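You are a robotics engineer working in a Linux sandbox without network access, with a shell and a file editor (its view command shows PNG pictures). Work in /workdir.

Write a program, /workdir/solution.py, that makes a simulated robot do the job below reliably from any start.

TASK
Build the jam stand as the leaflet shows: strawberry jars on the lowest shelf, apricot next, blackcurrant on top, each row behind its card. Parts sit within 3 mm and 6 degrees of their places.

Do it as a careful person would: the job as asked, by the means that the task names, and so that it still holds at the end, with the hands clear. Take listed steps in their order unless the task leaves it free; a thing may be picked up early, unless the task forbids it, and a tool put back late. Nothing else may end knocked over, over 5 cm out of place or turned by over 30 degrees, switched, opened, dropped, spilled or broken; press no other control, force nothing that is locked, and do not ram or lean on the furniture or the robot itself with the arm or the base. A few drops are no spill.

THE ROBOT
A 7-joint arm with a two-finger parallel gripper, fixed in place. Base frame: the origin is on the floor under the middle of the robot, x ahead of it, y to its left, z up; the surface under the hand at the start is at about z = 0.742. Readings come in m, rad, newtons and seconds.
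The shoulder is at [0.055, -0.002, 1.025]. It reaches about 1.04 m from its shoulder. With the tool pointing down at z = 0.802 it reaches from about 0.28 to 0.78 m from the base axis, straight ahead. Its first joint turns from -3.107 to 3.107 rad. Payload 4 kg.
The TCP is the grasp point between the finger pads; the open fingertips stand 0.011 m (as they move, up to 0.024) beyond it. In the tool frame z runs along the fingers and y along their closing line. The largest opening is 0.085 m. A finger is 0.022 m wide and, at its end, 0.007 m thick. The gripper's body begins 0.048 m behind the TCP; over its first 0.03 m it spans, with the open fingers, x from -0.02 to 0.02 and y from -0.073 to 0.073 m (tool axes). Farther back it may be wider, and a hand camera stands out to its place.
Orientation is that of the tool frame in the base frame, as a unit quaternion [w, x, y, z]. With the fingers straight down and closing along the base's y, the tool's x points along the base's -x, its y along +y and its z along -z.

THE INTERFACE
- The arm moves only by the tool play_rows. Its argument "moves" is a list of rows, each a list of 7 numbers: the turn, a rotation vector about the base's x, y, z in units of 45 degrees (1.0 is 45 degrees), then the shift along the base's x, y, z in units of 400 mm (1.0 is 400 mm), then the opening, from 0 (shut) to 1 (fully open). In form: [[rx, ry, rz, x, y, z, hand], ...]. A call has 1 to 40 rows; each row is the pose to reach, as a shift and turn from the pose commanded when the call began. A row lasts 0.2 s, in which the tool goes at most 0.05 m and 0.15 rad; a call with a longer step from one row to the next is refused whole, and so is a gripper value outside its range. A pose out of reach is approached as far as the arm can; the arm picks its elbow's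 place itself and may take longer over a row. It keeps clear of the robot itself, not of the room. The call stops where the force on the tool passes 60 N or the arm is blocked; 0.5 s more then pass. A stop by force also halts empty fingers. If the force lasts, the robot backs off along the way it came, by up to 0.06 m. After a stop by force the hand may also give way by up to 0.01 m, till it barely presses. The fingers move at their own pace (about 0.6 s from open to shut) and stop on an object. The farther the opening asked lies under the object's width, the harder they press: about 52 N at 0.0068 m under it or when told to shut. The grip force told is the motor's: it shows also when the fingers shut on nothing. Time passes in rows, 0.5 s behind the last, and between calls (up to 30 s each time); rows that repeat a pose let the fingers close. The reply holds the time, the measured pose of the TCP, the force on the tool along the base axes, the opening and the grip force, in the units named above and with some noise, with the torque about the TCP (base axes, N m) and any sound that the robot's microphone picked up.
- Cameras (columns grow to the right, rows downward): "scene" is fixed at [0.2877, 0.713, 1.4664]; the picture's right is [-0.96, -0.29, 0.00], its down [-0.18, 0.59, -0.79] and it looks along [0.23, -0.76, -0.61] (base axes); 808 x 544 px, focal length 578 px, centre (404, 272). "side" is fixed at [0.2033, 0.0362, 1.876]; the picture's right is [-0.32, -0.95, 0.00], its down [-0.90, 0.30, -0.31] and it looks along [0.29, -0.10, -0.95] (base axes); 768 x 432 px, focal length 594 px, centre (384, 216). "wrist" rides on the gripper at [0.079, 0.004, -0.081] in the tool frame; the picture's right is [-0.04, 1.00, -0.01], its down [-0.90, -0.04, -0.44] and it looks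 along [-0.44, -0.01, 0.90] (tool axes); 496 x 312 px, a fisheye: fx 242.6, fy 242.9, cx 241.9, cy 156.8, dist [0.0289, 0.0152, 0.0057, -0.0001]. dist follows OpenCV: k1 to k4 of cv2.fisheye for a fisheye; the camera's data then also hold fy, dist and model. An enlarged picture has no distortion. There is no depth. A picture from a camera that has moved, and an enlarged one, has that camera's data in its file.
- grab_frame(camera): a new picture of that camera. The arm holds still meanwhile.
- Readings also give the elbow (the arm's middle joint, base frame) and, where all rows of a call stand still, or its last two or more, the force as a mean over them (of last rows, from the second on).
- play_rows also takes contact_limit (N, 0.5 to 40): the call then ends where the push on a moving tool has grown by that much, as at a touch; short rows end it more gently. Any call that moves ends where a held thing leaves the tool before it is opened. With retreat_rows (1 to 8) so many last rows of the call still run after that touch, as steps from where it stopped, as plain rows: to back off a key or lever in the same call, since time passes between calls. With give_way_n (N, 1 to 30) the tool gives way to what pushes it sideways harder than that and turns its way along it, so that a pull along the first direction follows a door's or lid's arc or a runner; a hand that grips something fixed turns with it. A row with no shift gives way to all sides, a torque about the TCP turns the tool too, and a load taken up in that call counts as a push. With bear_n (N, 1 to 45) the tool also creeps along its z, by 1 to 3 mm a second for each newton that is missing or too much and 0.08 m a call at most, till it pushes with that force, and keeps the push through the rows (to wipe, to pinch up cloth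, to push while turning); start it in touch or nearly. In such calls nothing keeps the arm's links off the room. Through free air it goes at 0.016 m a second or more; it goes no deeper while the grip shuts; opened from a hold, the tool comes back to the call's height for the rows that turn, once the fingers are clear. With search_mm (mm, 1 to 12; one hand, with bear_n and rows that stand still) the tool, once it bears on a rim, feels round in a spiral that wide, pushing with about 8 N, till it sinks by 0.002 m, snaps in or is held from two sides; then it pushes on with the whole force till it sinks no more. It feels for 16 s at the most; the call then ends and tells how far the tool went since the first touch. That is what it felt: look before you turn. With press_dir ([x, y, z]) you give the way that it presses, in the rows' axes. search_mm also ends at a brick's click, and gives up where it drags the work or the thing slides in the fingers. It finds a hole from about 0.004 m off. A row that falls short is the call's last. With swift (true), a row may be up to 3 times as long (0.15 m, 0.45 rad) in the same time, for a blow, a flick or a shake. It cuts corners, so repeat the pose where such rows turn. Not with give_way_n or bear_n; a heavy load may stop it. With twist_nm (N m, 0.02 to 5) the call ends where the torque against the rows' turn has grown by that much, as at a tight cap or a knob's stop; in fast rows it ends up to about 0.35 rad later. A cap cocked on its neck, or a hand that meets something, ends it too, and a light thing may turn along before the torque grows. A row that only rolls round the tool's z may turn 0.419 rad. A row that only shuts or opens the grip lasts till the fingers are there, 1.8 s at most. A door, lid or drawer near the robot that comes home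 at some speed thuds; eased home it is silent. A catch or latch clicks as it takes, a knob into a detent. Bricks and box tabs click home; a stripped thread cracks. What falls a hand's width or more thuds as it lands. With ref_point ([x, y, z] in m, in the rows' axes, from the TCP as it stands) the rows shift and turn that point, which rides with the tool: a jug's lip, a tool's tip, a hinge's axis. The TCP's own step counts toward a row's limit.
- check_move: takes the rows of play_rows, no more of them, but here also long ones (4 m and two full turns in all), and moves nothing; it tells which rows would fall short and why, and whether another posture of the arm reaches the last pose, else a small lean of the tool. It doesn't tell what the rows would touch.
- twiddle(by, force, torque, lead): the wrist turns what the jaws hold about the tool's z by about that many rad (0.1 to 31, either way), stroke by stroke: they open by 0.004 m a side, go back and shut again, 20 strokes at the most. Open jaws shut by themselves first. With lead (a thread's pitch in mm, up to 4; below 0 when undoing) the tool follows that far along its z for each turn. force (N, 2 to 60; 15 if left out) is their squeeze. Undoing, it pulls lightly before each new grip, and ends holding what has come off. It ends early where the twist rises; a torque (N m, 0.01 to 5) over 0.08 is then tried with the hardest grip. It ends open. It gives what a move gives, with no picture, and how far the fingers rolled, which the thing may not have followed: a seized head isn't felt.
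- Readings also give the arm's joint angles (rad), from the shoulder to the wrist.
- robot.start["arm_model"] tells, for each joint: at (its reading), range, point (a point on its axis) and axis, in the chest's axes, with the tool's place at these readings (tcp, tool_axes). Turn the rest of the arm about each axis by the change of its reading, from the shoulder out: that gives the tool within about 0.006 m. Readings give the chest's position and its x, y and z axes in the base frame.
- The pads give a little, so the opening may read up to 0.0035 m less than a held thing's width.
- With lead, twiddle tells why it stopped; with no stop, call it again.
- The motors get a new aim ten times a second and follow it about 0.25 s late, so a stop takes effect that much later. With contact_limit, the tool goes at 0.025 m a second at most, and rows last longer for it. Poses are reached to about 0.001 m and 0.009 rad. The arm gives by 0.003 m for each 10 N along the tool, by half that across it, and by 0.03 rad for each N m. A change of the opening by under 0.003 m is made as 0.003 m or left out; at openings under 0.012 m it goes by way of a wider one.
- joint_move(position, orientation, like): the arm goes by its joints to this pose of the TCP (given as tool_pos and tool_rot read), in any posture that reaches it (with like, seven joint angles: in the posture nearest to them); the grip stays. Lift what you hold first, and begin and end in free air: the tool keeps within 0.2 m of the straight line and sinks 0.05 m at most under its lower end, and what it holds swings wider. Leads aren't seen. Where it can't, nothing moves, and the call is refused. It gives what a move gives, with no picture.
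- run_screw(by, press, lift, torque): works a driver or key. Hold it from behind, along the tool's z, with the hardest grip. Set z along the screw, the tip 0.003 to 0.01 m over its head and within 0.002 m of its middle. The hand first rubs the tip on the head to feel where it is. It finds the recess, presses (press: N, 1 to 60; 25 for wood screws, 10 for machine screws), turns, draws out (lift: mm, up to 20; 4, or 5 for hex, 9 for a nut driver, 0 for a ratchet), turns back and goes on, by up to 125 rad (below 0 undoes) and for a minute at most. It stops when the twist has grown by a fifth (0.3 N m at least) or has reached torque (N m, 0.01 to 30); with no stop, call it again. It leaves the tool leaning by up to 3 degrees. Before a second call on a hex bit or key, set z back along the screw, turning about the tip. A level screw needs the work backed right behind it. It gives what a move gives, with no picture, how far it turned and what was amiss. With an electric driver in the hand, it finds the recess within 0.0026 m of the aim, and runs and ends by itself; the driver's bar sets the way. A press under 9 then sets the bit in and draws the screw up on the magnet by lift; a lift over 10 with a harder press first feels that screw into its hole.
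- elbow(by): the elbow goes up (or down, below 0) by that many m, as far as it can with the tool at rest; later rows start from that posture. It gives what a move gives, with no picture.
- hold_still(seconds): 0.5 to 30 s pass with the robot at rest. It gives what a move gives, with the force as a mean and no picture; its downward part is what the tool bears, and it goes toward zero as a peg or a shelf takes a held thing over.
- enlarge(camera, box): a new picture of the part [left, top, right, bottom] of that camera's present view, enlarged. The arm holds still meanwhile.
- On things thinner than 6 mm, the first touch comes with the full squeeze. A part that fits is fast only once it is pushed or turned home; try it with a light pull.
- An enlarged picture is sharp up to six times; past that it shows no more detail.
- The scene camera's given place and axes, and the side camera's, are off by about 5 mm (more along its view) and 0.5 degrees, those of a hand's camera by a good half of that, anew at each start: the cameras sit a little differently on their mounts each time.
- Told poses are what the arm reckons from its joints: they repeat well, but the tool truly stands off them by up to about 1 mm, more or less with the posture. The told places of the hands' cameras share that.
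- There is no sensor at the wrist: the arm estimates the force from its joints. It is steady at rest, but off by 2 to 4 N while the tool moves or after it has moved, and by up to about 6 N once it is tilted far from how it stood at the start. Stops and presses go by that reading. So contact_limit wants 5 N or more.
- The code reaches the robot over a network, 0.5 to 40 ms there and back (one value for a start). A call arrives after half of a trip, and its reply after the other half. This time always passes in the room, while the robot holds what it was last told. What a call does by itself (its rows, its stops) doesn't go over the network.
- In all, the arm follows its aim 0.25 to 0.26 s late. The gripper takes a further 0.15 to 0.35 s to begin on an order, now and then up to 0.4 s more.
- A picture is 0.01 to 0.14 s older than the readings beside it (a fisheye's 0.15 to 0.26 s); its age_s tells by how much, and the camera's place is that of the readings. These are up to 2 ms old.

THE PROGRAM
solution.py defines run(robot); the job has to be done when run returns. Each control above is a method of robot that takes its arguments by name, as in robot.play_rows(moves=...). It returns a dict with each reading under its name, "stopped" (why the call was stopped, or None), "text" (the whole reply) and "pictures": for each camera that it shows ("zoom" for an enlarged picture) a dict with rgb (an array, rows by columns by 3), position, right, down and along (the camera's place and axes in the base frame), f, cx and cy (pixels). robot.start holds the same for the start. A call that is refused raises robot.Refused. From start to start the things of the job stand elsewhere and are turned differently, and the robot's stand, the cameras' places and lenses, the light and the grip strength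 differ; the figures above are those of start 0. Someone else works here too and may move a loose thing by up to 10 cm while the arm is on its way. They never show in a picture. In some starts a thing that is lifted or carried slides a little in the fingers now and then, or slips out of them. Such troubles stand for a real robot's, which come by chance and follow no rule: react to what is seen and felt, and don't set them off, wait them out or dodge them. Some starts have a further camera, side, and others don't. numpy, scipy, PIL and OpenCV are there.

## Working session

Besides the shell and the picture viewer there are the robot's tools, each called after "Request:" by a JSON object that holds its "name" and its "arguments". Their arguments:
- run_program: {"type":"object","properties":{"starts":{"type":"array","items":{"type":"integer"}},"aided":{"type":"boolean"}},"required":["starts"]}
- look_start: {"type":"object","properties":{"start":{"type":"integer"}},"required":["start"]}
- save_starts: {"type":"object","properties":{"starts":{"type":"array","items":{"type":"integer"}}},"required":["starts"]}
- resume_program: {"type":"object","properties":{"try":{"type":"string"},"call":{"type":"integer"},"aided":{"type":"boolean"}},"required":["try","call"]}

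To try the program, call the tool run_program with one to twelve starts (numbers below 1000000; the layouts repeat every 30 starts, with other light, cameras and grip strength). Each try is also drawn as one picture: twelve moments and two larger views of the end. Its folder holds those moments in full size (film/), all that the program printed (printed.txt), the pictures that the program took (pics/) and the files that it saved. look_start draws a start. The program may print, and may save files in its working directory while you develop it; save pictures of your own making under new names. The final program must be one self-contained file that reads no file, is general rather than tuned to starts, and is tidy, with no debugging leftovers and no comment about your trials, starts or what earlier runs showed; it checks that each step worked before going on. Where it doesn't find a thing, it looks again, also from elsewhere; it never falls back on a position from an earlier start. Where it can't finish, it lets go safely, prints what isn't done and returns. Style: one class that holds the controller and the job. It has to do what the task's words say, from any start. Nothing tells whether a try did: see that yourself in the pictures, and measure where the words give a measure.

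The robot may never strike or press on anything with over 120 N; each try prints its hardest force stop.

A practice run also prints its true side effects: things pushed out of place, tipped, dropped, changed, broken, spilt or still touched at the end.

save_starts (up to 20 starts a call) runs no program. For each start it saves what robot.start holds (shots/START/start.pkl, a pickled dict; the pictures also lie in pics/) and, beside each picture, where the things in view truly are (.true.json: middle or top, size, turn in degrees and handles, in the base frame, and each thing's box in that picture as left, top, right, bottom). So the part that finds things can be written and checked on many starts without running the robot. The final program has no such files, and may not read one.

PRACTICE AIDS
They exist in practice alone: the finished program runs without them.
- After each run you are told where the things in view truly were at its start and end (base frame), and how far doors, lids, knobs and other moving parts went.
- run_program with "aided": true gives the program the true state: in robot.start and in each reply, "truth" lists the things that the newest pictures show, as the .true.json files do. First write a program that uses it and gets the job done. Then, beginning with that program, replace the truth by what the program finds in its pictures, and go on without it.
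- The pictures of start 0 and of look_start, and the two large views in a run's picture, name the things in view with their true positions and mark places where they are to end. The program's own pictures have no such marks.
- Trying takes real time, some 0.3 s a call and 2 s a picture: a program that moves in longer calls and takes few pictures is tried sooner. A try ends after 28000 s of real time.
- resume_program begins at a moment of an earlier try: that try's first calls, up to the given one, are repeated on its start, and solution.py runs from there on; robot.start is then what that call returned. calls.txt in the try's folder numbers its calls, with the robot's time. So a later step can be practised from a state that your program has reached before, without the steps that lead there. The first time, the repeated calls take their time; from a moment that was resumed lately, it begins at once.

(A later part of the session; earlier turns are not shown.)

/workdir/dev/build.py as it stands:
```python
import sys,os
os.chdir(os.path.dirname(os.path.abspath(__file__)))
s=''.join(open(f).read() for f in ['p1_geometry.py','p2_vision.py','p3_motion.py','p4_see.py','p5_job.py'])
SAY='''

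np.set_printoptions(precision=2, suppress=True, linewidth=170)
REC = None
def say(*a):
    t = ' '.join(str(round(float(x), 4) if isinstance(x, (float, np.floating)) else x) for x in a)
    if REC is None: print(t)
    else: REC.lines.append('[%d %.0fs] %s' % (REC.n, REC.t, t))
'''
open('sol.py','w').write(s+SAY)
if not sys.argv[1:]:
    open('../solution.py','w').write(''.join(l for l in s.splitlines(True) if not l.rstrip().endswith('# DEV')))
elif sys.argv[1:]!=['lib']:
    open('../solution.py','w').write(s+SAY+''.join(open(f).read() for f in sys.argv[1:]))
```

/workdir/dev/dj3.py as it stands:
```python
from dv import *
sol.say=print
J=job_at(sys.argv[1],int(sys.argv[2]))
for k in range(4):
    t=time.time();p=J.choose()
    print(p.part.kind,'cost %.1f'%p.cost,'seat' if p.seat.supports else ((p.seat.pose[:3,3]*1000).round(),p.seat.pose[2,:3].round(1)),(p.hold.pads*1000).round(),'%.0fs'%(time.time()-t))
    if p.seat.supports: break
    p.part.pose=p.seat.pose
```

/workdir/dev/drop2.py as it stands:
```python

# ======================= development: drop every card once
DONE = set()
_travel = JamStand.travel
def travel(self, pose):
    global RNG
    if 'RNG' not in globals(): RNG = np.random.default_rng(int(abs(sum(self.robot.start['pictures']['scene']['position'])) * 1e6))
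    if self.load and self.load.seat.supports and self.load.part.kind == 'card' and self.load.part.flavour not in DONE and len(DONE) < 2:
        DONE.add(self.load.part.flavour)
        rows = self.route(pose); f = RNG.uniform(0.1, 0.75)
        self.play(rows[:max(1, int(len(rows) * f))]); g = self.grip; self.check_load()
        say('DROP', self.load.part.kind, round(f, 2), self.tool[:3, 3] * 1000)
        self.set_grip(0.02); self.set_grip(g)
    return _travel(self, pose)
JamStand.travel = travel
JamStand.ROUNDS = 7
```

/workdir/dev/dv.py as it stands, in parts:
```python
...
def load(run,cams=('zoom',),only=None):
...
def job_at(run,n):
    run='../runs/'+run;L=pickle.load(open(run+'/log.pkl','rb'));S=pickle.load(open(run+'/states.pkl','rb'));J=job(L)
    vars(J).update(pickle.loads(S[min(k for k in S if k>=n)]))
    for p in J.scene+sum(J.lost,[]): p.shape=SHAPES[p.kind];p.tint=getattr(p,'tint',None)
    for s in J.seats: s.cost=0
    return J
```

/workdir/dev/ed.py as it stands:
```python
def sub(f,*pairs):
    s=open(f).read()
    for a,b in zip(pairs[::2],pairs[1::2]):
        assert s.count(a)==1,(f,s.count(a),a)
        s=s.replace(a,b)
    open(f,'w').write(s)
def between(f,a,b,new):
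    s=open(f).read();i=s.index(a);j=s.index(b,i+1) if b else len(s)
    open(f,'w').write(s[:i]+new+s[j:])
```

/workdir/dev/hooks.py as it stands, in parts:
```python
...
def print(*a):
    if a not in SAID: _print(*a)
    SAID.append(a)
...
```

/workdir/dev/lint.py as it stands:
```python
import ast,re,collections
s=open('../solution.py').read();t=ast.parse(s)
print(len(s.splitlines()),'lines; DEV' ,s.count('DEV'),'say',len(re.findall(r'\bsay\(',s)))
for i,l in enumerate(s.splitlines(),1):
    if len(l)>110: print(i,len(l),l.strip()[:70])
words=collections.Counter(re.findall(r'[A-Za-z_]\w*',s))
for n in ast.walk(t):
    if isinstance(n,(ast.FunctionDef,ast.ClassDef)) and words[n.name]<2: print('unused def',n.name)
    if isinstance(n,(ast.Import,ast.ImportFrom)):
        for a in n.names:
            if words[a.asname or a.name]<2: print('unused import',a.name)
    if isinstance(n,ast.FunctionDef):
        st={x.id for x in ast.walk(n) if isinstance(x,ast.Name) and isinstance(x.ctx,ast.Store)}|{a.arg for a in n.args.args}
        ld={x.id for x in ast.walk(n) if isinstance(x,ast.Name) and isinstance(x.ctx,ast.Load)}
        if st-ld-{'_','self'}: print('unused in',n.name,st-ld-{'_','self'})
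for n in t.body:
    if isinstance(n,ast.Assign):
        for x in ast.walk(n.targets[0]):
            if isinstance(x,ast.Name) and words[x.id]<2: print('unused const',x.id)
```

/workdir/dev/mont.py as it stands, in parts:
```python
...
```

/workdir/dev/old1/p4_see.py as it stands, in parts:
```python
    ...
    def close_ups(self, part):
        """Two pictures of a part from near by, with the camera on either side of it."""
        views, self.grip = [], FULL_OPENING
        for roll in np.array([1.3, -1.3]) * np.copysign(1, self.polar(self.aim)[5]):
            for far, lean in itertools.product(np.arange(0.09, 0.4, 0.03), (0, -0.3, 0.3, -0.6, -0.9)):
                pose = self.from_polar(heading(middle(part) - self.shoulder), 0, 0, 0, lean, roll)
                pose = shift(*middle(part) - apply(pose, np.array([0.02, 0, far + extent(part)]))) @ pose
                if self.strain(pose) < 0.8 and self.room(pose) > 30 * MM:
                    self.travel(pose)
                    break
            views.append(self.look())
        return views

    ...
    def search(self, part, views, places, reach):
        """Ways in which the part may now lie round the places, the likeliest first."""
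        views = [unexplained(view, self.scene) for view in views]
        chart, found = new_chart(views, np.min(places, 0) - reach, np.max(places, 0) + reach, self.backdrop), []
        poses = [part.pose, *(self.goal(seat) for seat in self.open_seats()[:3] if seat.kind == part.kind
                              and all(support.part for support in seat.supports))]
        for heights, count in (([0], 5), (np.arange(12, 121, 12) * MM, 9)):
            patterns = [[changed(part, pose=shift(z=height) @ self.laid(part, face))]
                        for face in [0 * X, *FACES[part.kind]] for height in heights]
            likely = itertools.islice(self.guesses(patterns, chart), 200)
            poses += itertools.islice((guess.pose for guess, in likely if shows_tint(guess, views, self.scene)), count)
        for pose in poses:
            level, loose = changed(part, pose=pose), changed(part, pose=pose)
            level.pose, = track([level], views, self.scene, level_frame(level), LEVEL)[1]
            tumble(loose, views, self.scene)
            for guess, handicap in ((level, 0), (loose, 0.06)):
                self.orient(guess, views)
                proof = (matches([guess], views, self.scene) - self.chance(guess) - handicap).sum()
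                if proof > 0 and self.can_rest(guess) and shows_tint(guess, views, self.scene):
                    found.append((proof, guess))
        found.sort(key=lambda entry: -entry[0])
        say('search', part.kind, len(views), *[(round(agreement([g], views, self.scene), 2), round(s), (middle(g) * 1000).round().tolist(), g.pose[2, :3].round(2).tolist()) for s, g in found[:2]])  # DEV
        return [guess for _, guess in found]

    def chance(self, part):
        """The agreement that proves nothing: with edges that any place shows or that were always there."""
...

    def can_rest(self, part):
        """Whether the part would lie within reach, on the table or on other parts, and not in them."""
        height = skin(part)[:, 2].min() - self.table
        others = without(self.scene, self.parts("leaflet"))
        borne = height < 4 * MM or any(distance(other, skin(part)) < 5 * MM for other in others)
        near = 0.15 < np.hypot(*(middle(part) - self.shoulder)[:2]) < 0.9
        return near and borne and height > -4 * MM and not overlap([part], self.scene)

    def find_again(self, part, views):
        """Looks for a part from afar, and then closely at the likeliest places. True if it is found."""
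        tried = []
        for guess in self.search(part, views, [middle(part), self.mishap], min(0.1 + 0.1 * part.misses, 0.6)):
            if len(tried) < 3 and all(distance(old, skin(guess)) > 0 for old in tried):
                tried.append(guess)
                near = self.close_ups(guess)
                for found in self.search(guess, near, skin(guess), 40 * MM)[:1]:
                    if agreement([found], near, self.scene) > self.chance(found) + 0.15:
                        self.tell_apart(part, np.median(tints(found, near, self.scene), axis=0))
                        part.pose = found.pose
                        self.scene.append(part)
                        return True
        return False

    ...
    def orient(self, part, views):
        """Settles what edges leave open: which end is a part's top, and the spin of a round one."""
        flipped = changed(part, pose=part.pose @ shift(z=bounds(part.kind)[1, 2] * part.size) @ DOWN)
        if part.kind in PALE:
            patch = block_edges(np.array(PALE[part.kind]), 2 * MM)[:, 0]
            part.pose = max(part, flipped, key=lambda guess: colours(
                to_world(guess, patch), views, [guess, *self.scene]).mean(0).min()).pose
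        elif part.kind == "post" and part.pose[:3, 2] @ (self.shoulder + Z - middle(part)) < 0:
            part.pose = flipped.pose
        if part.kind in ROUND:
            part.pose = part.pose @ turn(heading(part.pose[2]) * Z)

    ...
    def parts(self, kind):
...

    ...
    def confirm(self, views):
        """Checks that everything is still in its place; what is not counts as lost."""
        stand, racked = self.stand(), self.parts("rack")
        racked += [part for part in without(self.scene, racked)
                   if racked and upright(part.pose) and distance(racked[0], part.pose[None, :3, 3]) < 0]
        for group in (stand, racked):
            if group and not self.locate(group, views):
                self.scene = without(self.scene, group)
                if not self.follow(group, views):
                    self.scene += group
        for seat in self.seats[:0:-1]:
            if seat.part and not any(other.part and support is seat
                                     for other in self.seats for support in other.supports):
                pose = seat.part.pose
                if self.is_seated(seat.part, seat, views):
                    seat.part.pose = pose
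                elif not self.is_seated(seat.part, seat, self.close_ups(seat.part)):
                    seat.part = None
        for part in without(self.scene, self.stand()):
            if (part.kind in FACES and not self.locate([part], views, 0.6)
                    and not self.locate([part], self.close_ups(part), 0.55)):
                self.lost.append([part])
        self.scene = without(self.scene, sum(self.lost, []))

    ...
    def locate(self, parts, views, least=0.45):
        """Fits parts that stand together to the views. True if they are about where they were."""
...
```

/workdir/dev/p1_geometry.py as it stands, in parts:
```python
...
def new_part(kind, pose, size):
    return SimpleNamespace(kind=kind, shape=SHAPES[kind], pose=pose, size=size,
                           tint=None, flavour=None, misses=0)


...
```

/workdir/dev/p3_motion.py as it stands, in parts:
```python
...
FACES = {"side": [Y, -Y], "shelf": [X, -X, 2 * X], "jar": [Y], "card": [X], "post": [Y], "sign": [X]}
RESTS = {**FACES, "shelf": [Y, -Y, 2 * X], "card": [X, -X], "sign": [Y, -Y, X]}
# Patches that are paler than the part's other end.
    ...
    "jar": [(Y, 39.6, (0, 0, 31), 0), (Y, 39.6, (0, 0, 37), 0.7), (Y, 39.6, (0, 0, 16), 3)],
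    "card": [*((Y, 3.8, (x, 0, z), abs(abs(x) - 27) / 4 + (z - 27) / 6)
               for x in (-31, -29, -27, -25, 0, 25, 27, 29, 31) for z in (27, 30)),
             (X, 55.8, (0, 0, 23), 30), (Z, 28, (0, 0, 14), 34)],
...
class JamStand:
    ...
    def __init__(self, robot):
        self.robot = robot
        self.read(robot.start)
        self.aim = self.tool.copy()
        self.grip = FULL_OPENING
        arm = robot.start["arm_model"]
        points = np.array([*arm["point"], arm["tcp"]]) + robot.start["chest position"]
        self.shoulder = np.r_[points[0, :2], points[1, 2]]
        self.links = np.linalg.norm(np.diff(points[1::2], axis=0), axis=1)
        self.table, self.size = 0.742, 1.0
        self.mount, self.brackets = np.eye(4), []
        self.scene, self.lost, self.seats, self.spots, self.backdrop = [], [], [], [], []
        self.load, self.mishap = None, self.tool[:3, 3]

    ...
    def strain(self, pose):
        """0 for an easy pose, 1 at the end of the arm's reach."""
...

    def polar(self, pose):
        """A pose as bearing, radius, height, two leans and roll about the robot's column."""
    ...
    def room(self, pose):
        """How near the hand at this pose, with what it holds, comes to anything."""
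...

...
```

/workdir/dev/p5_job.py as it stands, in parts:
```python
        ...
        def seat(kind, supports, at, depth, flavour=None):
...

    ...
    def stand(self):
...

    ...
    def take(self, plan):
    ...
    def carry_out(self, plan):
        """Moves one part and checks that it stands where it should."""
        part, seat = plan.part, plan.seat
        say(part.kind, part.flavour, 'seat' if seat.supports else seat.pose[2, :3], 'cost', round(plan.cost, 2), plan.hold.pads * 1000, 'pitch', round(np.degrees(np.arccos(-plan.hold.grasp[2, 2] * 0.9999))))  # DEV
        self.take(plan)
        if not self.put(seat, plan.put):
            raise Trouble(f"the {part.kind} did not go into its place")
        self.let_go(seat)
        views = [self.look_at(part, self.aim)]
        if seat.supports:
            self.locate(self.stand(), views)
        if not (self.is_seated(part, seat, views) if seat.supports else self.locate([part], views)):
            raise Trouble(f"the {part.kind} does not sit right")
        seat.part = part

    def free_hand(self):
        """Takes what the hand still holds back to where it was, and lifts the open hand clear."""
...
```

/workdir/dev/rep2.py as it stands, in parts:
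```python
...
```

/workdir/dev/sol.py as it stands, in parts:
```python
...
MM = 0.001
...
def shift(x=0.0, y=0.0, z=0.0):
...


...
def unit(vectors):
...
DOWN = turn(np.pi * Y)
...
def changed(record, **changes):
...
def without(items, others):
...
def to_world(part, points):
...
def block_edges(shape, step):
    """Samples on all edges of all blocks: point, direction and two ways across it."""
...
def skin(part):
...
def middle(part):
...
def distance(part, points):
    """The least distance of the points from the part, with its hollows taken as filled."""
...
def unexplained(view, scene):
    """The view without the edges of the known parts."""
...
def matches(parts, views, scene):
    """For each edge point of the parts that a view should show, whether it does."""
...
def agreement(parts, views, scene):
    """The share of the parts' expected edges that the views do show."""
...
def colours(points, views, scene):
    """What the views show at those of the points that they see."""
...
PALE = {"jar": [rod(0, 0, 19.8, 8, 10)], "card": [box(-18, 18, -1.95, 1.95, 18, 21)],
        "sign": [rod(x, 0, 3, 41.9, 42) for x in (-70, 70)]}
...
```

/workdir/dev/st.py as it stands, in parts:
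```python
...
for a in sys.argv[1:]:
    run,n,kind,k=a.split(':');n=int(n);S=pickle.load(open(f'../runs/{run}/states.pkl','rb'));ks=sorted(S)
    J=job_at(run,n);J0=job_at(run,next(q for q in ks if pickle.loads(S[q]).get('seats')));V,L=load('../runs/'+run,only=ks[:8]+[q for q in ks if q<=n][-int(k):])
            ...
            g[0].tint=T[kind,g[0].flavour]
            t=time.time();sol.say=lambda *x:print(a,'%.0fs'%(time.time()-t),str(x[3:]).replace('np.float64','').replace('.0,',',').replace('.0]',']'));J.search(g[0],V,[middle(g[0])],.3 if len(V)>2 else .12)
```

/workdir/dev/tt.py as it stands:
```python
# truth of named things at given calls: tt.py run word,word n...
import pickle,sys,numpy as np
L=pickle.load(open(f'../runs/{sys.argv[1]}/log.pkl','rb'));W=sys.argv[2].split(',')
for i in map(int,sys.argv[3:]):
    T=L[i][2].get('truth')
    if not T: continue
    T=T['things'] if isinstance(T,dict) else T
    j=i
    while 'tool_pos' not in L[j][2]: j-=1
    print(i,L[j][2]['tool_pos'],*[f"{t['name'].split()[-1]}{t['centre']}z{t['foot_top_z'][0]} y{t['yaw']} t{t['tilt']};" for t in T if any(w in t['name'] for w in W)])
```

```bash
cd /workdir/dev && export OMP_NUM_THREADS=1 OPENBLAS_NUM_THREADS=1 && python3 - <<'E'
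from ed import *
sub('p4_see.py','''                if self.strain(pose) < 0.8 and self.room(pose) > 30 * MM:
''','''                if self.strain(pose) < 0.8 and self.polar(pose)[1] > 0.27 and self.room(pose) > 30 * MM:
''','near = 0.15 < np','near = 0.2 < np',
'''        tried = []
        for guess in self.search(part, views, [middle(part), self.mishap], min(0.1 + 0.1 * part.misses, 0.6)):
            if len(tried) < 3 and all(distance(old, skin(guess)) > 0 for old in tried):
''','''        tried, reach = [], min(0.1 + 0.1 * part.misses, 0.6)
        for guess in [*self.search(part, views, [middle(part), self.mishap], reach), part]:
            if (len(tried) < 3 or guess is part) and all(distance(old, skin(guess)) > 0 for old in tried):
''','''            if (part.kind in FACES and not self.locate([part], views, 0.6)
                    and not self.locate([part], self.close_ups(part), 0.55)):
''','''            if part is self.handled or part.kind in FACES and not self.locate([part], views, 0.6):
''','''"""Checks that everything is still in its place; what is not counts as lost."""''','''"""Checks that everything is still in its place. What is not, or was mishandled, counts as lost."""''')
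sub('p3_motion.py','self.load, self.mishap = None, self.tool[:3, 3]','self.load, self.handled, self.mishap = None, None, self.tool[:3, 3]')
sub('p5_job.py','''        self.take(plan)
''','''        self.handled = part
        self.take(plan)
''')
E
python3 build.py lib; cat > st2.py <<'E'
# offline search for the handled part: st2.py run:call:state:kind:flavour:nviews ...
from dv import *
for a in sys.argv[1:]:
    run,n,m,kind,fl,k=a.split(':');n=int(n);S=pickle.load(open(f'../runs/{run}/states.pkl','rb'));ks=sorted(S)
    J=job_at(run,int(m));J0=job_at(run,next(q for q in ks if pickle.loads(S[q]).get('seats')));V,L=load('../runs/'+run,only=ks[:8]+[q for q in ks if q<=n][-int(k):])
    for v in V: v.pose=v.told@J.mount
    J.backdrop=[unexplained(v,J0.scene) for v in V[:8]];V=V[8:]
    for p in without(J.parts(kind),J.stand()):
        if str(p.flavour).startswith(fl):
            sc=J.scene;J.scene=without(sc,[p])
            t=time.time();sol.say=lambda *x:print(a,'%.0fs'%(time.time()-t),str(x[3:]).replace('np.float64','').replace('.0,',',').replace('.0]',']'))
            f=J.search(p,V,*(([middle(p),J.mishap],.2) if len(V)>2 else (skin(p),.04)))
            if f: print('    raw %.2f chance %.2f'%(agreement(f[:1],V,J.scene),J.chance(f[0])))
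            J.scene=sc
E
python3 st2.py 021_start50:356:356:card:b:8 021_start50:362:356:card::2 021_start53:446:446:card:a:8 021_start53:452:446:card::2 021_start53:406:406:card:a:8 021_start52:373:373:card:a:8 021_start52:379:373:card::2 021_start52:373:373:post::8
```

```text
021_start50:356:356:card:b:8 16s (((0.83), 189, [517, 62, 749], [0, 1, -0]), ((0.86), 175, [517, 62, 748], [0.01, 0.99, -0.14]))
    raw 0.83 chance 0.33
021_start50:362:356:card::2 5s ()
021_start50:362:356:card::2 5s ()
021_start50:362:356:card::2 9s (((0.41), 7, [757, 201, 779], [0.55, 0.11, -0.83]), ((0.32), 0, [761, 198, 761], [-0, -0, 1]))
    raw 0.50 chance 0.33
021_start53:446:446:card:a:8 21s (((0.53), 131, [726, 213, 756], [0, 0, 1]), ((0.58), 122, [727, 213, 755], [0.01, 0.01, 1]))
    raw 0.74 chance 0.33
021_start53:452:446:card::2 7s (((0.69), 69, [748, 292, 768], [-0, 0, 1]), ((0.66), 62, [749, 292, 768], [-0, 0, 1]))
    raw 0.83 chance 0.33
021_start53:452:446:card::2 6s (((0.71), 71, [690, 285, 768], [-0, 0, 1]), ((0.7), 70, [690, 285, 768], [0, -0, 1]))
    raw 0.86 chance 0.33
021_start53:452:446:card::2 6s (((0.88), 119, [728, 213, 756], [-0, -0, 1]), ((0.86), 102, [728, 213, 757], [-0.04, -0, 1]))
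    raw 0.89 chance 0.33
021_start53:406:406:card:a:8 16s (((0.38), 20, [736, 235, 768], [-0, 0, 1]), ((0.37), 18, [736, 235, 768], [0, 0, 1]))
    raw 0.77 chance 0.33
021_start52:373:373:card:a:8 23s (((0.45), 21, [430, -2, 795], [0.07, 0.13, 0.99]), ((0.38), 18, [424, 7, 787], [0, 0, -1]))
    raw 0.64 chance 0.33
021_start52:379:373:card::2 7s (((0.52), 38, [650, -264, 773], [0, -0, 1]), ((0.52), 37, [651, -263, 775], [-0, 0, 1]))
    raw 0.83 chance 0.33
021_start52:379:373:card::2 6s (((0.35), 6, [610, -232, 773], [0, 0, 1]),)
    raw 0.85 chance 0.33
021_start52:379:373:card::2 5s (((0.56), 35, [607, -297, 777], [-0.21, -0.02, 0.98]), ((0.49), 29, [607, -296, 775], [-0, -0, 1]))
    raw 0.92 chance 0.33
021_start52:373:373:post::8 19s (((0.67), 27, [635, -133, 835], [0, -0, 1]),)
    raw 0.80 chance 0.33
021_start52:373:373:post::8 21s (((0.69), 59, [632, -180, 830], [0, -0, 1]), ((0.66), 55, [632, -180, 835], [0, -0, 1]))
    raw 0.82 chance 0.33
```

```bash
cd /workdir/dev && export OMP_NUM_THREADS=1 OPENBLAS_NUM_THREADS=1 && python3 - <<'E'
from ed import *
sub('p4_see.py','''        views = [unexplained(view, self.scene) for view in views]
        chart =''','''        whole, views = views, [unexplained(view, self.scene) for view in views]
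        chart =''','''                proof = (matches([guess], views, self.scene) - self.chance(guess) - handicap).sum()
''','''                proof = max((matches([guess], shown, self.scene) - chance - handicap).sum()
                            for shown, chance in ((views, self.chance(guess)), (whole, 0.74)))
''','self.chance(found) + 0.15','self.chance(found) + 0.2')
E
python3 build.py lib; python3 st2.py 021_start50:362:356:card::2 021_start52:379:373:card:a:2
cat > st3.py <<'E'
# in-place parts, searched with the view before the take
from dv import *
sol.say=lambda *x:None
for run in sys.argv[1:]:
    S=pickle.load(open(f'../runs/{run}/states.pkl','rb'));ks=sorted(S);J0=job_at(run,next(q for q in ks if pickle.loads(S[q]).get('seats')));seen={}
    for l in open(f'../runs/{run}/trace.txt'):
        if ' seat cost' in l: seen.setdefault(l.split()[2],min(k for k in ks if k>int(l.split()[0][1:])))
    V,L=load('../runs/'+run,only=ks[:8]+list(seen.values()));o=[]
    for v in V: v.pose=v.told@J0.mount
    B=[unexplained(v,J0.scene) for v in V[:8]]
    for kind,n in seen.items():
        J=job_at(run,n);J.backdrop=B;v=[v for v in V if v.n==n]
        p=min(without(J.parts(kind),J.stand()),key=lambda p:np.linalg.norm(middle(p)-J.tool[:3,3]));J.scene=without(J.scene,[p])
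        f=J.search(p,v,skin(p),.04)
        o.append(f'{kind} '+('%.2f/%.2f d%.1f u%.2f'%(agreement(f[:1],v,J.scene),J.chance(f[0]),1000*np.linalg.norm(middle(f[0])-middle(p)),f[0].pose[2,2]) if f else 'NONE'))
    print(run,*o,sep=' | ',flush=True)
E
python3 st3.py 020_start41 020_start43 & python3 st3.py 020_start45 019_start40; wait
```

```text
021_start50:362:356:card::2 7s (((0.25), 14, [734, 211, 772], [-0, 0, 1]),)
    raw 0.81 chance 0.33
021_start50:362:356:card::2 7s (((0.27), 29, [680, 213, 772], [-0, 0, 1]), ((0.28), 27, [680, 212, 773], [0, -0, 1]))
    raw 0.88 chance 0.33
021_start50:362:356:card::2 10s (((0.41), 7, [757, 201, 779], [0.55, 0.11, -0.83]), ((0.32), 0, [761, 198, 761], [-0, -0, 1]))
    raw 0.50 chance 0.33
021_start52:379:373:card:a:2 6s (((0.56), 35, [607, -297, 777], [-0.21, -0.02, 0.98]), ((0.49), 29, [607, -296, 775], [-0, -0, 1]))
    raw 0.92 chance 0.33
020_start45 | side 0.84/0.33 d0.2 u1.00 | shelf 0.92/0.33 d1.2 u1.00 | jar 0.90/0.33 d3.6 u1.00 | card 0.90/0.33 d2.4 u1.00 | post 0.80/0.33 d6.1 u1.00 | sign 0.89/0.33 d1.2 u1.00
020_start41 | side 0.84/0.33 d0.5 u1.00 | shelf 0.92/0.33 d0.6 u1.00 | jar 0.85/0.33 d0.2 u1.00 | card 0.90/0.33 d0.6 u1.00 | post 0.80/0.33 d5.7 u1.00 | sign 0.94/0.33 d3.5 u1.00
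019_start40 | side 0.88/0.33 d0.3 u1.00 | shelf 0.92/0.33 d0.8 u1.00 | jar 0.91/0.33 d3.4 u1.00 | card 0.85/0.33 d0.4 u1.00 | post 0.85/0.33 d6.0 u1.00 | sign 0.90/0.33 d0.3 u1.00
020_start43 | side 0.90/0.33 d0.7 u1.00 | shelf 0.93/0.33 d0.7 u1.00 | jar 0.88/0.33 d0.3 u1.00 | card 0.91/0.33 d1.3 u1.00 | post 0.85/0.33 d0.4 u1.00 | sign 0.89/0.33 d3.3 u1.00
```

```bash
cd /workdir/dev && export OMP_NUM_THREADS=1 OPENBLAS_NUM_THREADS=1 && python3 - <<'E'
from ed import *
sub('p4_see.py','if part is self.handled or part.kind in FACES and not self.locate([part], views, 0.6):','if part.kind in FACES and not self.locate([part], views, 0.6 + 0.09 * part.attempts):',
'"""Checks that everything is still in its place. What is not, or was mishandled, counts as lost."""','"""Checks that everything is in its place, more strictly after a failed step. The rest is lost."""')
sub('p3_motion.py','self.load, self.handled, self.mishap = None, None, self.tool[:3, 3]','self.load, self.mishap = None, self.tool[:3, 3]')
sub('p5_job.py','''        self.handled = part
''','''        part.attempts += 1
''','''        seat.part = part

    def free_hand''','''        seat.part, part.attempts = part, 0

    def free_hand''')
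sub('p1_geometry.py','flavour=None, misses=0)','flavour=None, misses=0, attempts=0)')
sub('drop2.py','RNG.uniform(0.1, 0.75)','RNG.uniform(0.3, 0.8)')
E
python3 build.py && python3 lint.py && python3 build.py hooks.py drop2.py
```

```text
1486 lines; DEV 0 say 0
unused def __init__
```

Request:
{"name": "run_program", "arguments": {"starts": [50,52,53], "aided": true}}

```text
start 50: the program ran to its end; ended at 1268 s after 635 calls; force stops 0; side effects: js card2 was dropped, not set down; picture: runs/022_start50/film.png
truly, at the start (base frame, m): jam stand base middle [0.477, 0.382, 0.763], turned -142.0 degrees; stepped side middle [0.266, 0.195, 0.796], turned -141.0 degrees; sign post middle [0.638, 0.314, 0.837], turned -83.0 degrees; stepped side middle [0.295, 0.261, 0.796], turned -116.0 degrees; sign post middle [0.666, 0.272, 0.837], turned 129.0 degrees; jar shelf middle [0.079, 0.42, 0.754], turned -46.0 degrees; flavour card middle [0.68, 0.213, 0.772], turned 124.0 degrees; strawberry jam jar middle [0.474, 0.162, 0.767], turned -54.0 degrees; strawberry jam jar middle [0.519, -0.035, 0.767], turned -59.0 degrees; strawberry jam jar middle [0.518, 0.098, 0.767], turned -49.0 degrees; jar shelf middle [0.13, 0.504, 0.754], turned -39.0 degrees; flavour card middle [0.734, 0.211, 0.772], turned 124.0 degrees; apricot jam jar middle [0.375, 0.125, 0.767], turned -35.0 degrees; apricot jam jar middle [0.556, 0.169, 0.767], turned -85.0 degrees; apricot jam jar middle [0.647, 0.099, 0.767], turned -79.0 degrees; jar shelf middle [0.268, 0.613, 0.754], turned -37.0 degrees
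truly, at the end (base frame, m): jam stand base middle [0.477, 0.382, 0.763], turned -142.0 degrees; stepped side middle [0.391, 0.324, 0.804], turned -142.0 degrees; sign post middle [0.638, 0.314, 0.837], turned -83.0 degrees; stepped side middle [0.553, 0.452, 0.804], turned -142.0 degrees; sign post middle [0.666, 0.272, 0.837], turned 129.0 degrees; jar shelf middle [0.435, 0.435, 0.792], turned -142.0 degrees; flavour card middle [0.421, 0.453, 0.803], turned -142.0 degrees; strawberry jam jar middle [0.389, 0.391, 0.81], turned 13.0 degrees; strawberry jam jar middle [0.487, 0.469, 0.81], turned -11.0 degrees; strawberry jam jar middle [0.438, 0.43, 0.81], turned -13.0 degrees; jar shelf middle [0.472, 0.388, 0.82], turned -142.0 degrees; flavour card middle [0.459, 0.406, 0.831], turned 38.0 degrees; apricot jam jar middle [0.426, 0.345, 0.838], turned -10.0 degrees; apricot jam jar middle [0.524, 0.422, 0.838], turned -61.0 degrees; apricot jam jar middle [0.476, 0.383, 0.838], turned -42.0 degrees; jar shelf middle [0.509, 0.341, 0.848], turned -142.0 degrees
Looking again: the card is not in the hand as it should be.
Looking again: the card does not sit right.
Looking again: a card was not found.
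Looking again: the hand can't get at the card.
Not done: blackcurrant card, post, post, sign
real 1582 cpu 507

start 52: the program ran to its end; ended at 1196 s after 668 calls; force stops 0; side effects: none; picture: runs/022_start52/film.png
truly, at the start (base frame, m): jam stand base middle [0.52, 0.026, 0.763], turned -66.0 degrees; stepped side middle [0.298, -0.025, 0.795], turned -179.0 degrees; sign post middle [0.634, -0.131, 0.833], turned 46.0 degrees; stepped side middle [0.339, -0.056, 0.795], turned -173.0 degrees; sign post middle [0.632, -0.178, 0.833], turned -160.0 degrees; jar shelf middle [0.285, 0.289, 0.755], turned -72.0 degrees; flavour card middle [0.61, -0.231, 0.772], turned -92.0 degrees; strawberry jam jar middle [0.482, -0.162, 0.767], turned 88.0 degrees; strawberry jam jar middle [0.522, -0.367, 0.767], turned -89.0 degrees; strawberry jam jar middle [0.358, -0.251, 0.767], turned -71.0 degrees; jar shelf middle [0.399, 0.248, 0.755], turned -79.0 degrees; flavour card middle [0.608, -0.292, 0.772], turned -92.0 degrees; apricot jam jar middle [0.368, -0.349, 0.767], turned -59.0 degrees; apricot jam jar middle [0.452, -0.255, 0.767], turned 45.0 degrees; apricot jam jar middle [0.44, -0.33, 0.767], turned -81.0 degrees; jar shelf middle [0.468, 0.32, 0.755], turned -82.0 degrees
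truly, at the end (base frame, m): jam stand base middle [0.52, 0.026, 0.763], turned -66.0 degrees; stepped side middle [0.474, 0.111, 0.802], turned -66.0 degrees; sign post middle [0.632, 0.003, 0.836], turned 57.0 degrees; stepped side middle [0.554, -0.067, 0.802], turned -66.0 degrees; sign post middle [0.578, 0.124, 0.836], turned -41.0 degrees; jar shelf middle [0.566, 0.045, 0.844], turned -66.0 degrees; flavour card middle [0.443, -0.01, 0.801], turned -66.0 degrees; strawberry jam jar middle [0.492, -0.053, 0.808], turned 54.0 degrees; strawberry jam jar middle [0.467, 0.0, 0.808], turned -50.0 degrees; strawberry jam jar middle [0.442, 0.054, 0.808], turned -32.0 degrees; jar shelf middle [0.514, 0.022, 0.817], turned -66.0 degrees; flavour card middle [0.495, 0.013, 0.828], turned -66.0 degrees; apricot jam jar middle [0.496, 0.078, 0.834], turned -2.0 degrees; apricot jam jar middle [0.544, -0.03, 0.834], turned 87.0 degrees; apricot jam jar middle [0.519, 0.023, 0.834], turned -42.0 degrees; jar shelf middle [0.462, -0.001, 0.791], turned -66.0 degrees
Looking again: the card is not in the hand as it should be.
Looking again: a card was not found.
The jam stand is built.
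real 1475 cpu 392

start 53: the program ran to its end; ended at 1234 s after 650 calls; force stops 0; side effects: js card0 was dropped, not set down; picture: runs/022_start53/film.png
truly, at the start (base frame, m): jam stand base middle [0.38, 0.389, 0.759], turned -38.0 degrees; stepped side middle [0.271, 0.225, 0.795], turned -136.0 degrees; sign post middle [0.629, 0.386, 0.839], turned -150.0 degrees; stepped side middle [0.28, 0.284, 0.795], turned -128.0 degrees; sign post middle [0.666, 0.347, 0.839], turned -29.0 degrees; jar shelf middle [0.051, 0.407, 0.75], turned -39.0 degrees; flavour card middle [0.691, 0.286, 0.769], turned 133.0 degrees; strawberry jam jar middle [0.409, 0.139, 0.764], turned 57.0 degrees; strawberry jam jar middle [0.466, 0.088, 0.764], turned -30.0 degrees; strawberry jam jar middle [0.572, 0.249, 0.764], turned -38.0 degrees; jar shelf middle [0.085, 0.51, 0.75], turned -49.0 degrees; flavour card middle [0.738, 0.236, 0.769], turned -47.0 degrees; apricot jam jar middle [0.602, 0.1, 0.764], turned -26.0 degrees; apricot jam jar middle [0.504, 0.257, 0.764], turned -49.0 degrees; apricot jam jar middle [0.674, 0.18, 0.764], turned -126.0 degrees; jar shelf middle [0.171, 0.592, 0.75], turned 130.0 degrees
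truly, at the end (base frame, m): jam stand base middle [0.38, 0.389, 0.759], turned -38.0 degrees; stepped side middle [0.461, 0.313, 0.804], turned -38.0 degrees; sign post middle [0.629, 0.386, 0.839], turned -151.0 degrees; stepped side middle [0.287, 0.451, 0.804], turned -38.0 degrees; sign post middle [0.666, 0.347, 0.839], turned -30.0 degrees; jar shelf middle [0.374, 0.381, 0.821], turned -38.0 degrees; flavour card middle [0.42, 0.323, 0.844], turned 138.0 degrees; strawberry jam jar middle [0.338, 0.337, 0.81], turned 84.0 degrees; strawberry jam jar middle [0.285, 0.378, 0.81], turned 16.0 degrees; strawberry jam jar middle [0.389, 0.294, 0.81], turned -16.0 degrees; jar shelf middle [0.334, 0.331, 0.791], turned -38.0 degrees; flavour card middle [0.359, 0.363, 0.833], turned 141.0 degrees; apricot jam jar middle [0.378, 0.386, 0.84], turned 17.0 degrees; apricot jam jar middle [0.431, 0.345, 0.84], turned 27.0 degrees; apricot jam jar middle [0.325, 0.427, 0.84], turned -81.0 degrees; jar shelf middle [0.414, 0.433, 0.851], turned -38.0 degrees
Looking again: the shelf is not in the hand as it should be.
Looking again: the card is not in the hand as it should be.
Looking again: the hand can't get at the card.
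Not done: strawberry card, post, post, sign
real 1738 cpu 671
```

```bash
cd /workdir/dev && python3 rep2.py 022; for s in 50 52 53; do echo == $s; sed -n '/DROP/,$p' ../runs/022_start$s/trace.txt | grep "closed\|table\|DROP" | head -9 | cut -c1-60; done
```

```text
== 022_start50
  333 DROP card 0.65
  369 card 2 0.6 58 [573 300 760] [-0 -0 -1]
  369 card apricot seat cost 7.94 [-30.96 0. 29.97] pitch 1
  379 DROP card 0.61
  415 card 2 0.77 122 [900 306 748] [-0 1 -0]
  421 card 2 0.66 73 [574 302 756] [0.05 0.75 0.66]
  421 card apricot [ 0. -1. 0.] cost 76.91 [ 0. 0. 13.98] pitch 90
  442 !the card does not sit right
  476 card 2
  476 !a card was not found
  509 card 2 0.79 101 [903 290 750] [0.01 1 -0.03]
  509 card apricot [0. 1. 0.] cost 77.4 [ 0. 0. 13.98] pitch 90
  532 card apricot seat cost 37.23 [ 0. 0. 22.97] pitch 50
  581 !the hand can't get at the card
== 022_start52
  324 DROP card 0.3
  361 card 2
  361 !a card was not found
  393 card 2 0.86 121 [623 -533 762] [-0 -0 1]
  393 card apricot seat cost 6.21 [27.42 0. 28.37] pitch 10
  426 DROP card 0.45
  464 card 2 0.36 9 [636 -214 858] [0 -0 1]
  464 !a card was not found
  497 card 2 0.87 121 [671 -510 751] [-0 1 0]
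  497 card blackcurrant [0. 0. 1.] cost 37.56 [ 0. 0. 21.75] pitch 50
  519 card blackcurrant seat cost 3.26 [-29.31 0. 28.37] pitch 1
== 022_start53
  122 !the shelf is not in the hand a
  414 DROP card 0.43
  451 card 2 0.91 140 [635 163 742] [0 1 0]
  451 card apricot [ 0. -1. 0.] cost 70.65 [ 0. 0. 24.8] pitch 90
  477 card apricot [0. 0. 1.] cost 38.66 [ 0. 0. 24.8] pitch 50
  503 card apricot seat cost 1.98 [31.27 0. 29.12] pitch 1
  538 DROP card 0.64
  575 card 2 0.68 74 [419 322 842] [-0.01 -0.01 -1]
  575 card blackcurrant seat cost 10.9 [-33.43 0. 32.35] pitch 10
  599 !the hand can't get at the card
== 50
[333 524s] DROP card 0.65 [ 574.4  279.  1009.5]
[377 638s]   closed 3.9 3.8 [ 0.01 -0.34  0.1   3.65  2.59 -
[379 643s] DROP card 0.61 [ 579.6  346.2 1010. ]
[427 800s]   table 1.2481
[430 805s]   closed 26.1 28.0 [ 2.14  1.17  1.54 -0.65 -2.14
[515 1026s]   table 0.4524
[518 1029s]   closed 27.7 28.0 [ 0.51 -0.32 -0.55  2.22 -3. 
[541 1074s]   table 0.1149
[544 1077s]   closed 56.2 55.7 [-0.09 -0.14 -0.67 -0.27 -1.8
== 52
[324 516s] DROP card 0.3 [ 605.7 -314.9  970.5]
[401 693s]   closed 3.9 3.6 [ 0.06  0.75 -0.36  0.04 -4.23 -
[424 738s]   closed 3.6 3.6 [ 0.59 -0.31 -0.05  0.1   5.66 -
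[426 742s] DROP card 0.45 [ 644.2 -223.6  989.8]
[503 947s]   table -1.9412
[506 950s]   closed 52.8 52.8 [ 0.5   0.21 -0.3  -1.12  2.31
[527 984s]   closed 3.9 3.6 [ 0.33  0.49 -0.45  0.    0.   -
[549 1025s]   closed 3.6 3.6 [-0.28  0.38  0.05  2.83 -0.06 
[571 1057s]   closed 11.2 11.3 [-0.48  0.34 -0.36 -2.49 -3.1
== 53
[414 644s] DROP card 0.43 [663.8 261.8 967.4]
[459 770s]   table 1.1458
[462 773s]   closed 60.5 60.2 [-0.18 -0.15 -0.76 -0.    0.  
[485 840s]   table -0.0606
[488 843s]   closed 60.5 60.2 [ 0.1  -0.91  0.82  3.22 -0.1 
[514 881s]   closed 4.5 4.1 [ 0.17 -0.1   0.06  0.09  6.33 -
[536 926s]   closed 4.5 4.1 [-0.56  0.11 -0.64  4.46  0.23  
[538 931s] DROP card 0.64 [438.1 305.6 966.2]
[585 1059s]   closed 4.5 4.1 [-0.05 -0.54 -0.54  6.55  0.42 
```

```bash
cd /workdir/dev && export OMP_NUM_THREADS=1 OPENBLAS_NUM_THREADS=1 && python3 tt.py 022_start50 card 366 369; python3 tt.py 022_start53 card 572 575; python3 tt.py 022_start52 card 393; K=0.6 python3 sv.py raw 022_start50:366,369 022_start53:572,575 022_start52:390,393
```

```text
366 [0.5345, 0.2548, 0.9316] card[0.679, 0.213, 0.772]z0.758 y124.0 t0; card[0.734, 0.211, 0.772]z0.758 y124.0 t0;
369 [0.5613, 0.3147, 0.9413] card[0.679, 0.213, 0.772]z0.758 y124.0 t0; card[0.734, 0.211, 0.772]z0.758 y124.0 t0;
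572 [0.4011, 0.3321, 0.9652] card[0.42, 0.323, 0.844]z0.828 y138.0 t0; card[0.359, 0.363, 0.833]z0.818 y141.0 t0;
575 [0.4264, 0.3033, 0.9654] card[0.42, 0.323, 0.844]z0.828 y138.0 t0; card[0.359, 0.363, 0.833]z0.818 y141.0 t0;
393 [0.6063, -0.4918, 0.8748] card[0.609, -0.231, 0.772]z0.759 y-92.0 t0; card[0.623, -0.533, 0.761]z0.748 y-83.0 t0;
```

View /workdir/dev/a.png

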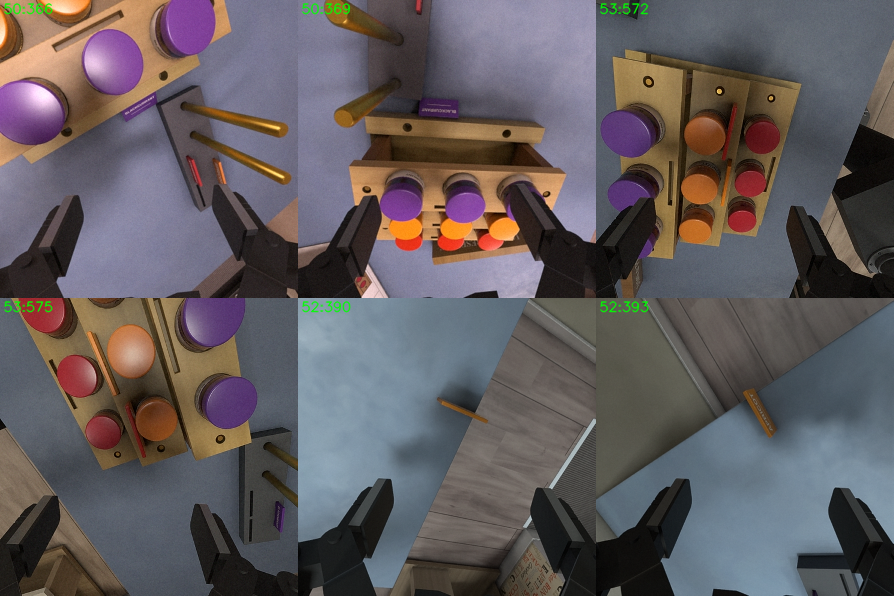

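```bash
cd /workdir/dev && export OMP_NUM_THREADS=1 OPENBLAS_NUM_THREADS=1 && cat > ot.py <<'E'
from dv import *
for run,ns,m in [('022_start50',(366,369),370),('022_start53',(572,575),576),('022_start52',(390,393),394),('022_start52',(494,497),498),('022_start53',(448,451),452),('022_start50',(412,415),422),('022_start50',(418,421),422),('022_start50',(506,509),510)]:
    J=job_at(run,m);V,L=load('../runs/'+run,only=ns)
    for v in V: v.pose=v.told@J.mount
    o=[]
    for p in J.parts('card'):
        if np.linalg.norm((middle(p)-V[0].tool[:3,3])[:2])>.09: continue
        f=changed(p,pose=p.pose@shift(z=.028*p.size)@DOWN);patch=block_edges(np.array(PALE['card']),2*MM)[:,0]
        for g in (p,f):
            c=colours(to_world(g,patch),V,[g,*without(J.scene,[p])]);o.append('z%.0f n%d %.0f'%(g.pose[2,2],len(c),c.mean(0).min()))
        o.append(str([round(abs(unit(v.pose[:3,3]-middle(p))@p.pose[:3,1]),2) for v in V]).replace('np.float64',''))
    print(run,ns,*o,sep=' | ')
E
python3 ot.py
```

```text
022_start50 | (366, 369) | z-1 n85 84 | z1 n85 39 | [(0.26), (0.24)]
022_start53 | (572, 575) | z1 n85 27 | z-1 n85 17 | [(0.04), (0.16)] | z-1 n69 15 | z1 n84 13 | [(0.04), (0.13)]
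022_start52 | (390, 393) | z1 n85 49 | z-1 n85 42 | [(0.07), (0.33)]
022_start52 | (494, 497) | z0 n85 65 | z-0 n85 56 | [(0.93), (0.94)]
022_start53 | (448, 451) | z0 n85 63 | z-0 n85 47 | [(0.96), (0.96)]
022_start50 | (412, 415) | z-0 n85 128 | z0 n85 68 | [(0.83), (0.84)]
022_start50 | (418, 421) | z1 n85 91 | z-1 n85 56 | [(0.88), (0.54)]
022_start50 | (506, 509) | z-0 n85 126 | z0 n85 79 | [(0.83), (0.82)]
```

```bash
cd /workdir/dev && export OMP_NUM_THREADS=1 OPENBLAS_NUM_THREADS=1 && python3 - <<'E'
from ed import *
sub('p4_see.py','''            part.pose = max(part, flipped, key=lambda guess: colours(
''','''            part.pose = max(part, flipped, key=lambda guess: 5 * guess.pose[2, 2] + colours(
''')
sub('p3_motion.py','"card": [X, -X], "sign": [Y, -Y, X]}','"card": [X, -X, 2 * X], "sign": [Y, -Y, X]}',
'''abs(abs(x) - 27) / 4 + (z - 27) / 6)''','''abs(abs(x) - 27) / 4 + abs(z - 27) / 6)''','for z in (27, 30)),','for z in (27, 30, 0)),')
E
python3 build.py lib; sed -i 's/range(4)/range(7)/;s/if p.seat.supports: break/p.seat.part=p.part\n    if p.seat.supports and p.part.misses: break/;s/p.part.pose=p.seat.pose/p.part.pose=J.goal(p.seat)/;s/print(p.part.kind,/print(p.part.kind,p.part.flavour,/' dj3.py
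sed -i 's/^for k in/if len(sys.argv)>3:\n    for p in J.parts("card"):\n        if p.pose[2,2]<-.9: p.pose=p.pose@shift(z=.028*p.size)@DOWN\nfor k in/' dj3.py
(timeout 560 python3 dj3.py 022_start50 370 2>&1 | grep -v "^ *File\|^   " > o1.txt) & (timeout 280 python3 dj3.py 022_start53 576 flip 2>&1 | grep -v "^ *File\|^   " ; timeout 280 python3 dj3.py 022_start50 582 2>&1 | grep -v "^ *File\|^   ") > o2.txt; wait; cat o1.txt; echo; cat o2.txt
```

```text
card apricot cost 7.9 seat [-31.   0.  30.] 17s
card strawberry cost 6.0 seat [-29.   0.  30.] 15s
Traceback (most recent call last):
sol.Trouble: the hand can't get at the card

card strawberry cost 2.4 seat [-31.   0.  29.] 2s
Traceback (most recent call last):
sol.Trouble: the hand can't get at the card
```

```bash
cd /workdir/dev && python3 build.py && python3 lint.py && cp ../solution.py final_a.py && grep -n "#" ../solution.py | grep -v "# ---" | cut -c1-140; ls ../runs/022_start52/film | tr '\n' ' '; cat fin.py
```

```text
1486 lines; DEV 0 say 0
unused def __init__
91:# A shape has one row per block: round?, fill, middle, half sizes.
92:# The fill is 1 for a solid, -1 for a hollow and 2 for glass, whose edges do not show.
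612:# Quarter turns that lay a part on the faces it may fall on, and on those it may be set down on.
615:# Patches that are paler than the part's other end.
618:# Where the pads may take a part: closing axis, width, place, and how much worse that is.
635:# Where to feel for a seat: across the pads, and farther along them, since a part can slide that way.
653:        # A stray part may lie on others; then the fingertips reach less far down.
1187:            # Its foot mirrors what lies behind it, so only its height shows.
1364:        # A fallen card is so thin that the fingertips first feel for the table.
1394:        # A shelf keeps off the next step's riser; a post's foot swings far when it slides.
00_0s.png 01_68s.png 02_102s.png 03_135s.png 04_188s.png 05_266s.png 06_370s.png 07_508s.png 08_737s.png 09_864s.png 10_1042s.png 11_1196s.png # crops of the stand from the last tour of each run
from dv import *
ims=[];lab=[]
for r in sys.argv[2:]:
    run='../runs/'+r;S=pickle.load(open(run+'/states.pkl','rb'));ns=sorted(S)[-8:]
    V,L=load(run,only=ns);st=pickle.loads(S[ns[-1]]);b=st['seats'][0].part;c3=to_world(b,[0,0,.09]);C=[]
    for v in V:
        c=project(v,c3);rr=v.focal*0.19/((c3-v.pose[:3,3])@v.pose[:3,2]);k=200/rr
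        M=np.array([[k,0,200-k*c[0]],[0,k,200-k*c[1]]])
        C.append((np.linalg.norm(c-[248,200]),cv2.warpAffine(v.rgb[:,:,::-1].copy(),M,(400,400),flags=cv2.INTER_CUBIC)))
    C.sort(key=lambda c:c[0]);ims+=[c[1] for c in C[:int(sys.argv[1])]];lab+=[r]*int(sys.argv[1])
mont(ims,'a.png',4,1,lab)
```

Request:
{"name": "run_program", "arguments": {"starts": [100,101]}}

```text
start 100: the program ran to its end; ended at 802 s after 504 calls; force stops 0; side effects: none; picture: runs/023_start100/film.png
truly, at the start (base frame, m): jam stand base middle [0.636, 0.057, 0.757], turned -166.0 degrees; stepped side middle [0.308, 0.004, 0.792], turned -168.0 degrees; sign post middle [0.603, -0.144, 0.834], turned -90.0 degrees; stepped side middle [0.37, -0.022, 0.792], turned 172.0 degrees; sign post middle [0.623, -0.193, 0.834], turned 121.0 degrees; jar shelf middle [0.256, 0.278, 0.748], turned 101.0 degrees; flavour card middle [0.65, -0.318, 0.766], turned 113.0 degrees; strawberry jam jar middle [0.386, -0.331, 0.761], turned -90.0 degrees; strawberry jam jar middle [0.555, -0.327, 0.761], turned -167.0 degrees; strawberry jam jar middle [0.534, -0.254, 0.761], turned -66.0 degrees; jar shelf middle [0.356, 0.29, 0.748], turned -89.0 degrees; flavour card middle [0.68, -0.27, 0.766], turned 113.0 degrees; apricot jam jar middle [0.457, -0.336, 0.761], turned -82.0 degrees; apricot jam jar middle [0.525, -0.167, 0.761], turned -114.0 degrees; apricot jam jar middle [0.359, -0.158, 0.761], turned 109.0 degrees; jar shelf middle [0.457, 0.325, 0.748], turned -76.0 degrees
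truly, at the end (base frame, m): jam stand base middle [0.637, 0.056, 0.757], turned -167.0 degrees; stepped side middle [0.74, 0.089, 0.8], turned -167.0 degrees; sign post middle [0.732, -0.027, 0.837], turned -84.0 degrees; stepped side middle [0.531, 0.04, 0.8], turned -167.0 degrees; sign post middle [0.589, -0.06, 0.837], turned 127.0 degrees; jar shelf middle [0.635, 0.065, 0.816], turned -167.0 degrees; flavour card middle [0.616, 0.149, 0.799], turned 13.0 degrees; strawberry jam jar middle [0.685, 0.134, 0.806], turned -37.0 degrees; strawberry jam jar middle [0.621, 0.121, 0.806], turned -118.0 degrees; strawberry jam jar middle [0.559, 0.106, 0.806], turned -45.0 degrees; jar shelf middle [0.621, 0.126, 0.787], turned -167.0 degrees; flavour card middle [0.63, 0.088, 0.828], turned 14.0 degrees; apricot jam jar middle [0.636, 0.059, 0.835], turned -37.0 degrees; apricot jam jar middle [0.7, 0.073, 0.835], turned -65.0 degrees; apricot jam jar middle [0.574, 0.045, 0.835], turned 138.0 degrees; jar shelf middle [0.65, 0.004, 0.846], turned -167.0 degrees
The jam stand is built.

start 101: the program ran to its end; ended at 901 s after 553 calls; force stops 0; side effects: none; picture: runs/023_start101/film.png
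truly, at the start (base frame, m): jam stand base middle [0.501, -0.12, 0.76], turned -88.0 degrees; stepped side middle [0.303, -0.119, 0.796], turned 180.0 degrees; sign post middle [0.632, -0.296, 0.84], turned -5.0 degrees; stepped side middle [0.352, -0.12, 0.796], turned 178.0 degrees; sign post middle [0.616, -0.348, 0.84], turned -27.0 degrees; jar shelf middle [0.301, 0.149, 0.75], turned -86.0 degrees; flavour card middle [0.553, -0.466, 0.769], turned 72.0 degrees; strawberry jam jar middle [0.484, -0.32, 0.764], turned -93.0 degrees; strawberry jam jar middle [0.413, -0.298, 0.764], turned -84.0 degrees; strawberry jam jar middle [0.297, -0.355, 0.764], turned -47.0 degrees; jar shelf middle [0.402, 0.179, 0.75], turned -88.0 degrees; flavour card middle [0.609, -0.447, 0.769], turned 72.0 degrees; apricot jam jar middle [0.39, -0.371, 0.764], turned -64.0 degrees; apricot jam jar middle [0.499, -0.443, 0.764], turned -122.0 degrees; apricot jam jar middle [0.413, -0.457, 0.764], turned -55.0 degrees; jar shelf middle [0.485, 0.178, 0.75], turned -87.0 degrees
truly, at the end (base frame, m): jam stand base middle [0.501, -0.119, 0.76], turned -88.0 degrees; stepped side middle [0.497, -0.231, 0.804], turned -88.0 degrees; sign post middle [0.605, -0.04, 0.843], turned -31.0 degrees; stepped side middle [0.489, -0.008, 0.804], turned -88.0 degrees; sign post middle [0.61, -0.191, 0.843], turned -24.0 degrees; jar shelf middle [0.428, -0.121, 0.791], turned -88.0 degrees; flavour card middle [0.404, -0.122, 0.803], turned 92.0 degrees; strawberry jam jar middle [0.432, -0.054, 0.811], turned -39.0 degrees; strawberry jam jar middle [0.436, -0.188, 0.811], turned 10.0 degrees; strawberry jam jar middle [0.434, -0.121, 0.811], turned -69.0 degrees; jar shelf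 middle [0.558, -0.117, 0.852], turned -88.0 degrees; flavour card middle [0.468, -0.122, 0.833], turned 92.0 degrees; apricot jam jar middle [0.499, -0.12, 0.841], turned -40.0 degrees; apricot jam jar middle [0.502, -0.187, 0.841], turned -82.0 degrees; apricot jam jar middle [0.496, -0.053, 0.841], turned -15.0 degrees; jar shelf middle [0.493, -0.12, 0.821], turned -88.0 degrees
Looking again: the shelf does not sit right.
The jam stand is built.
```

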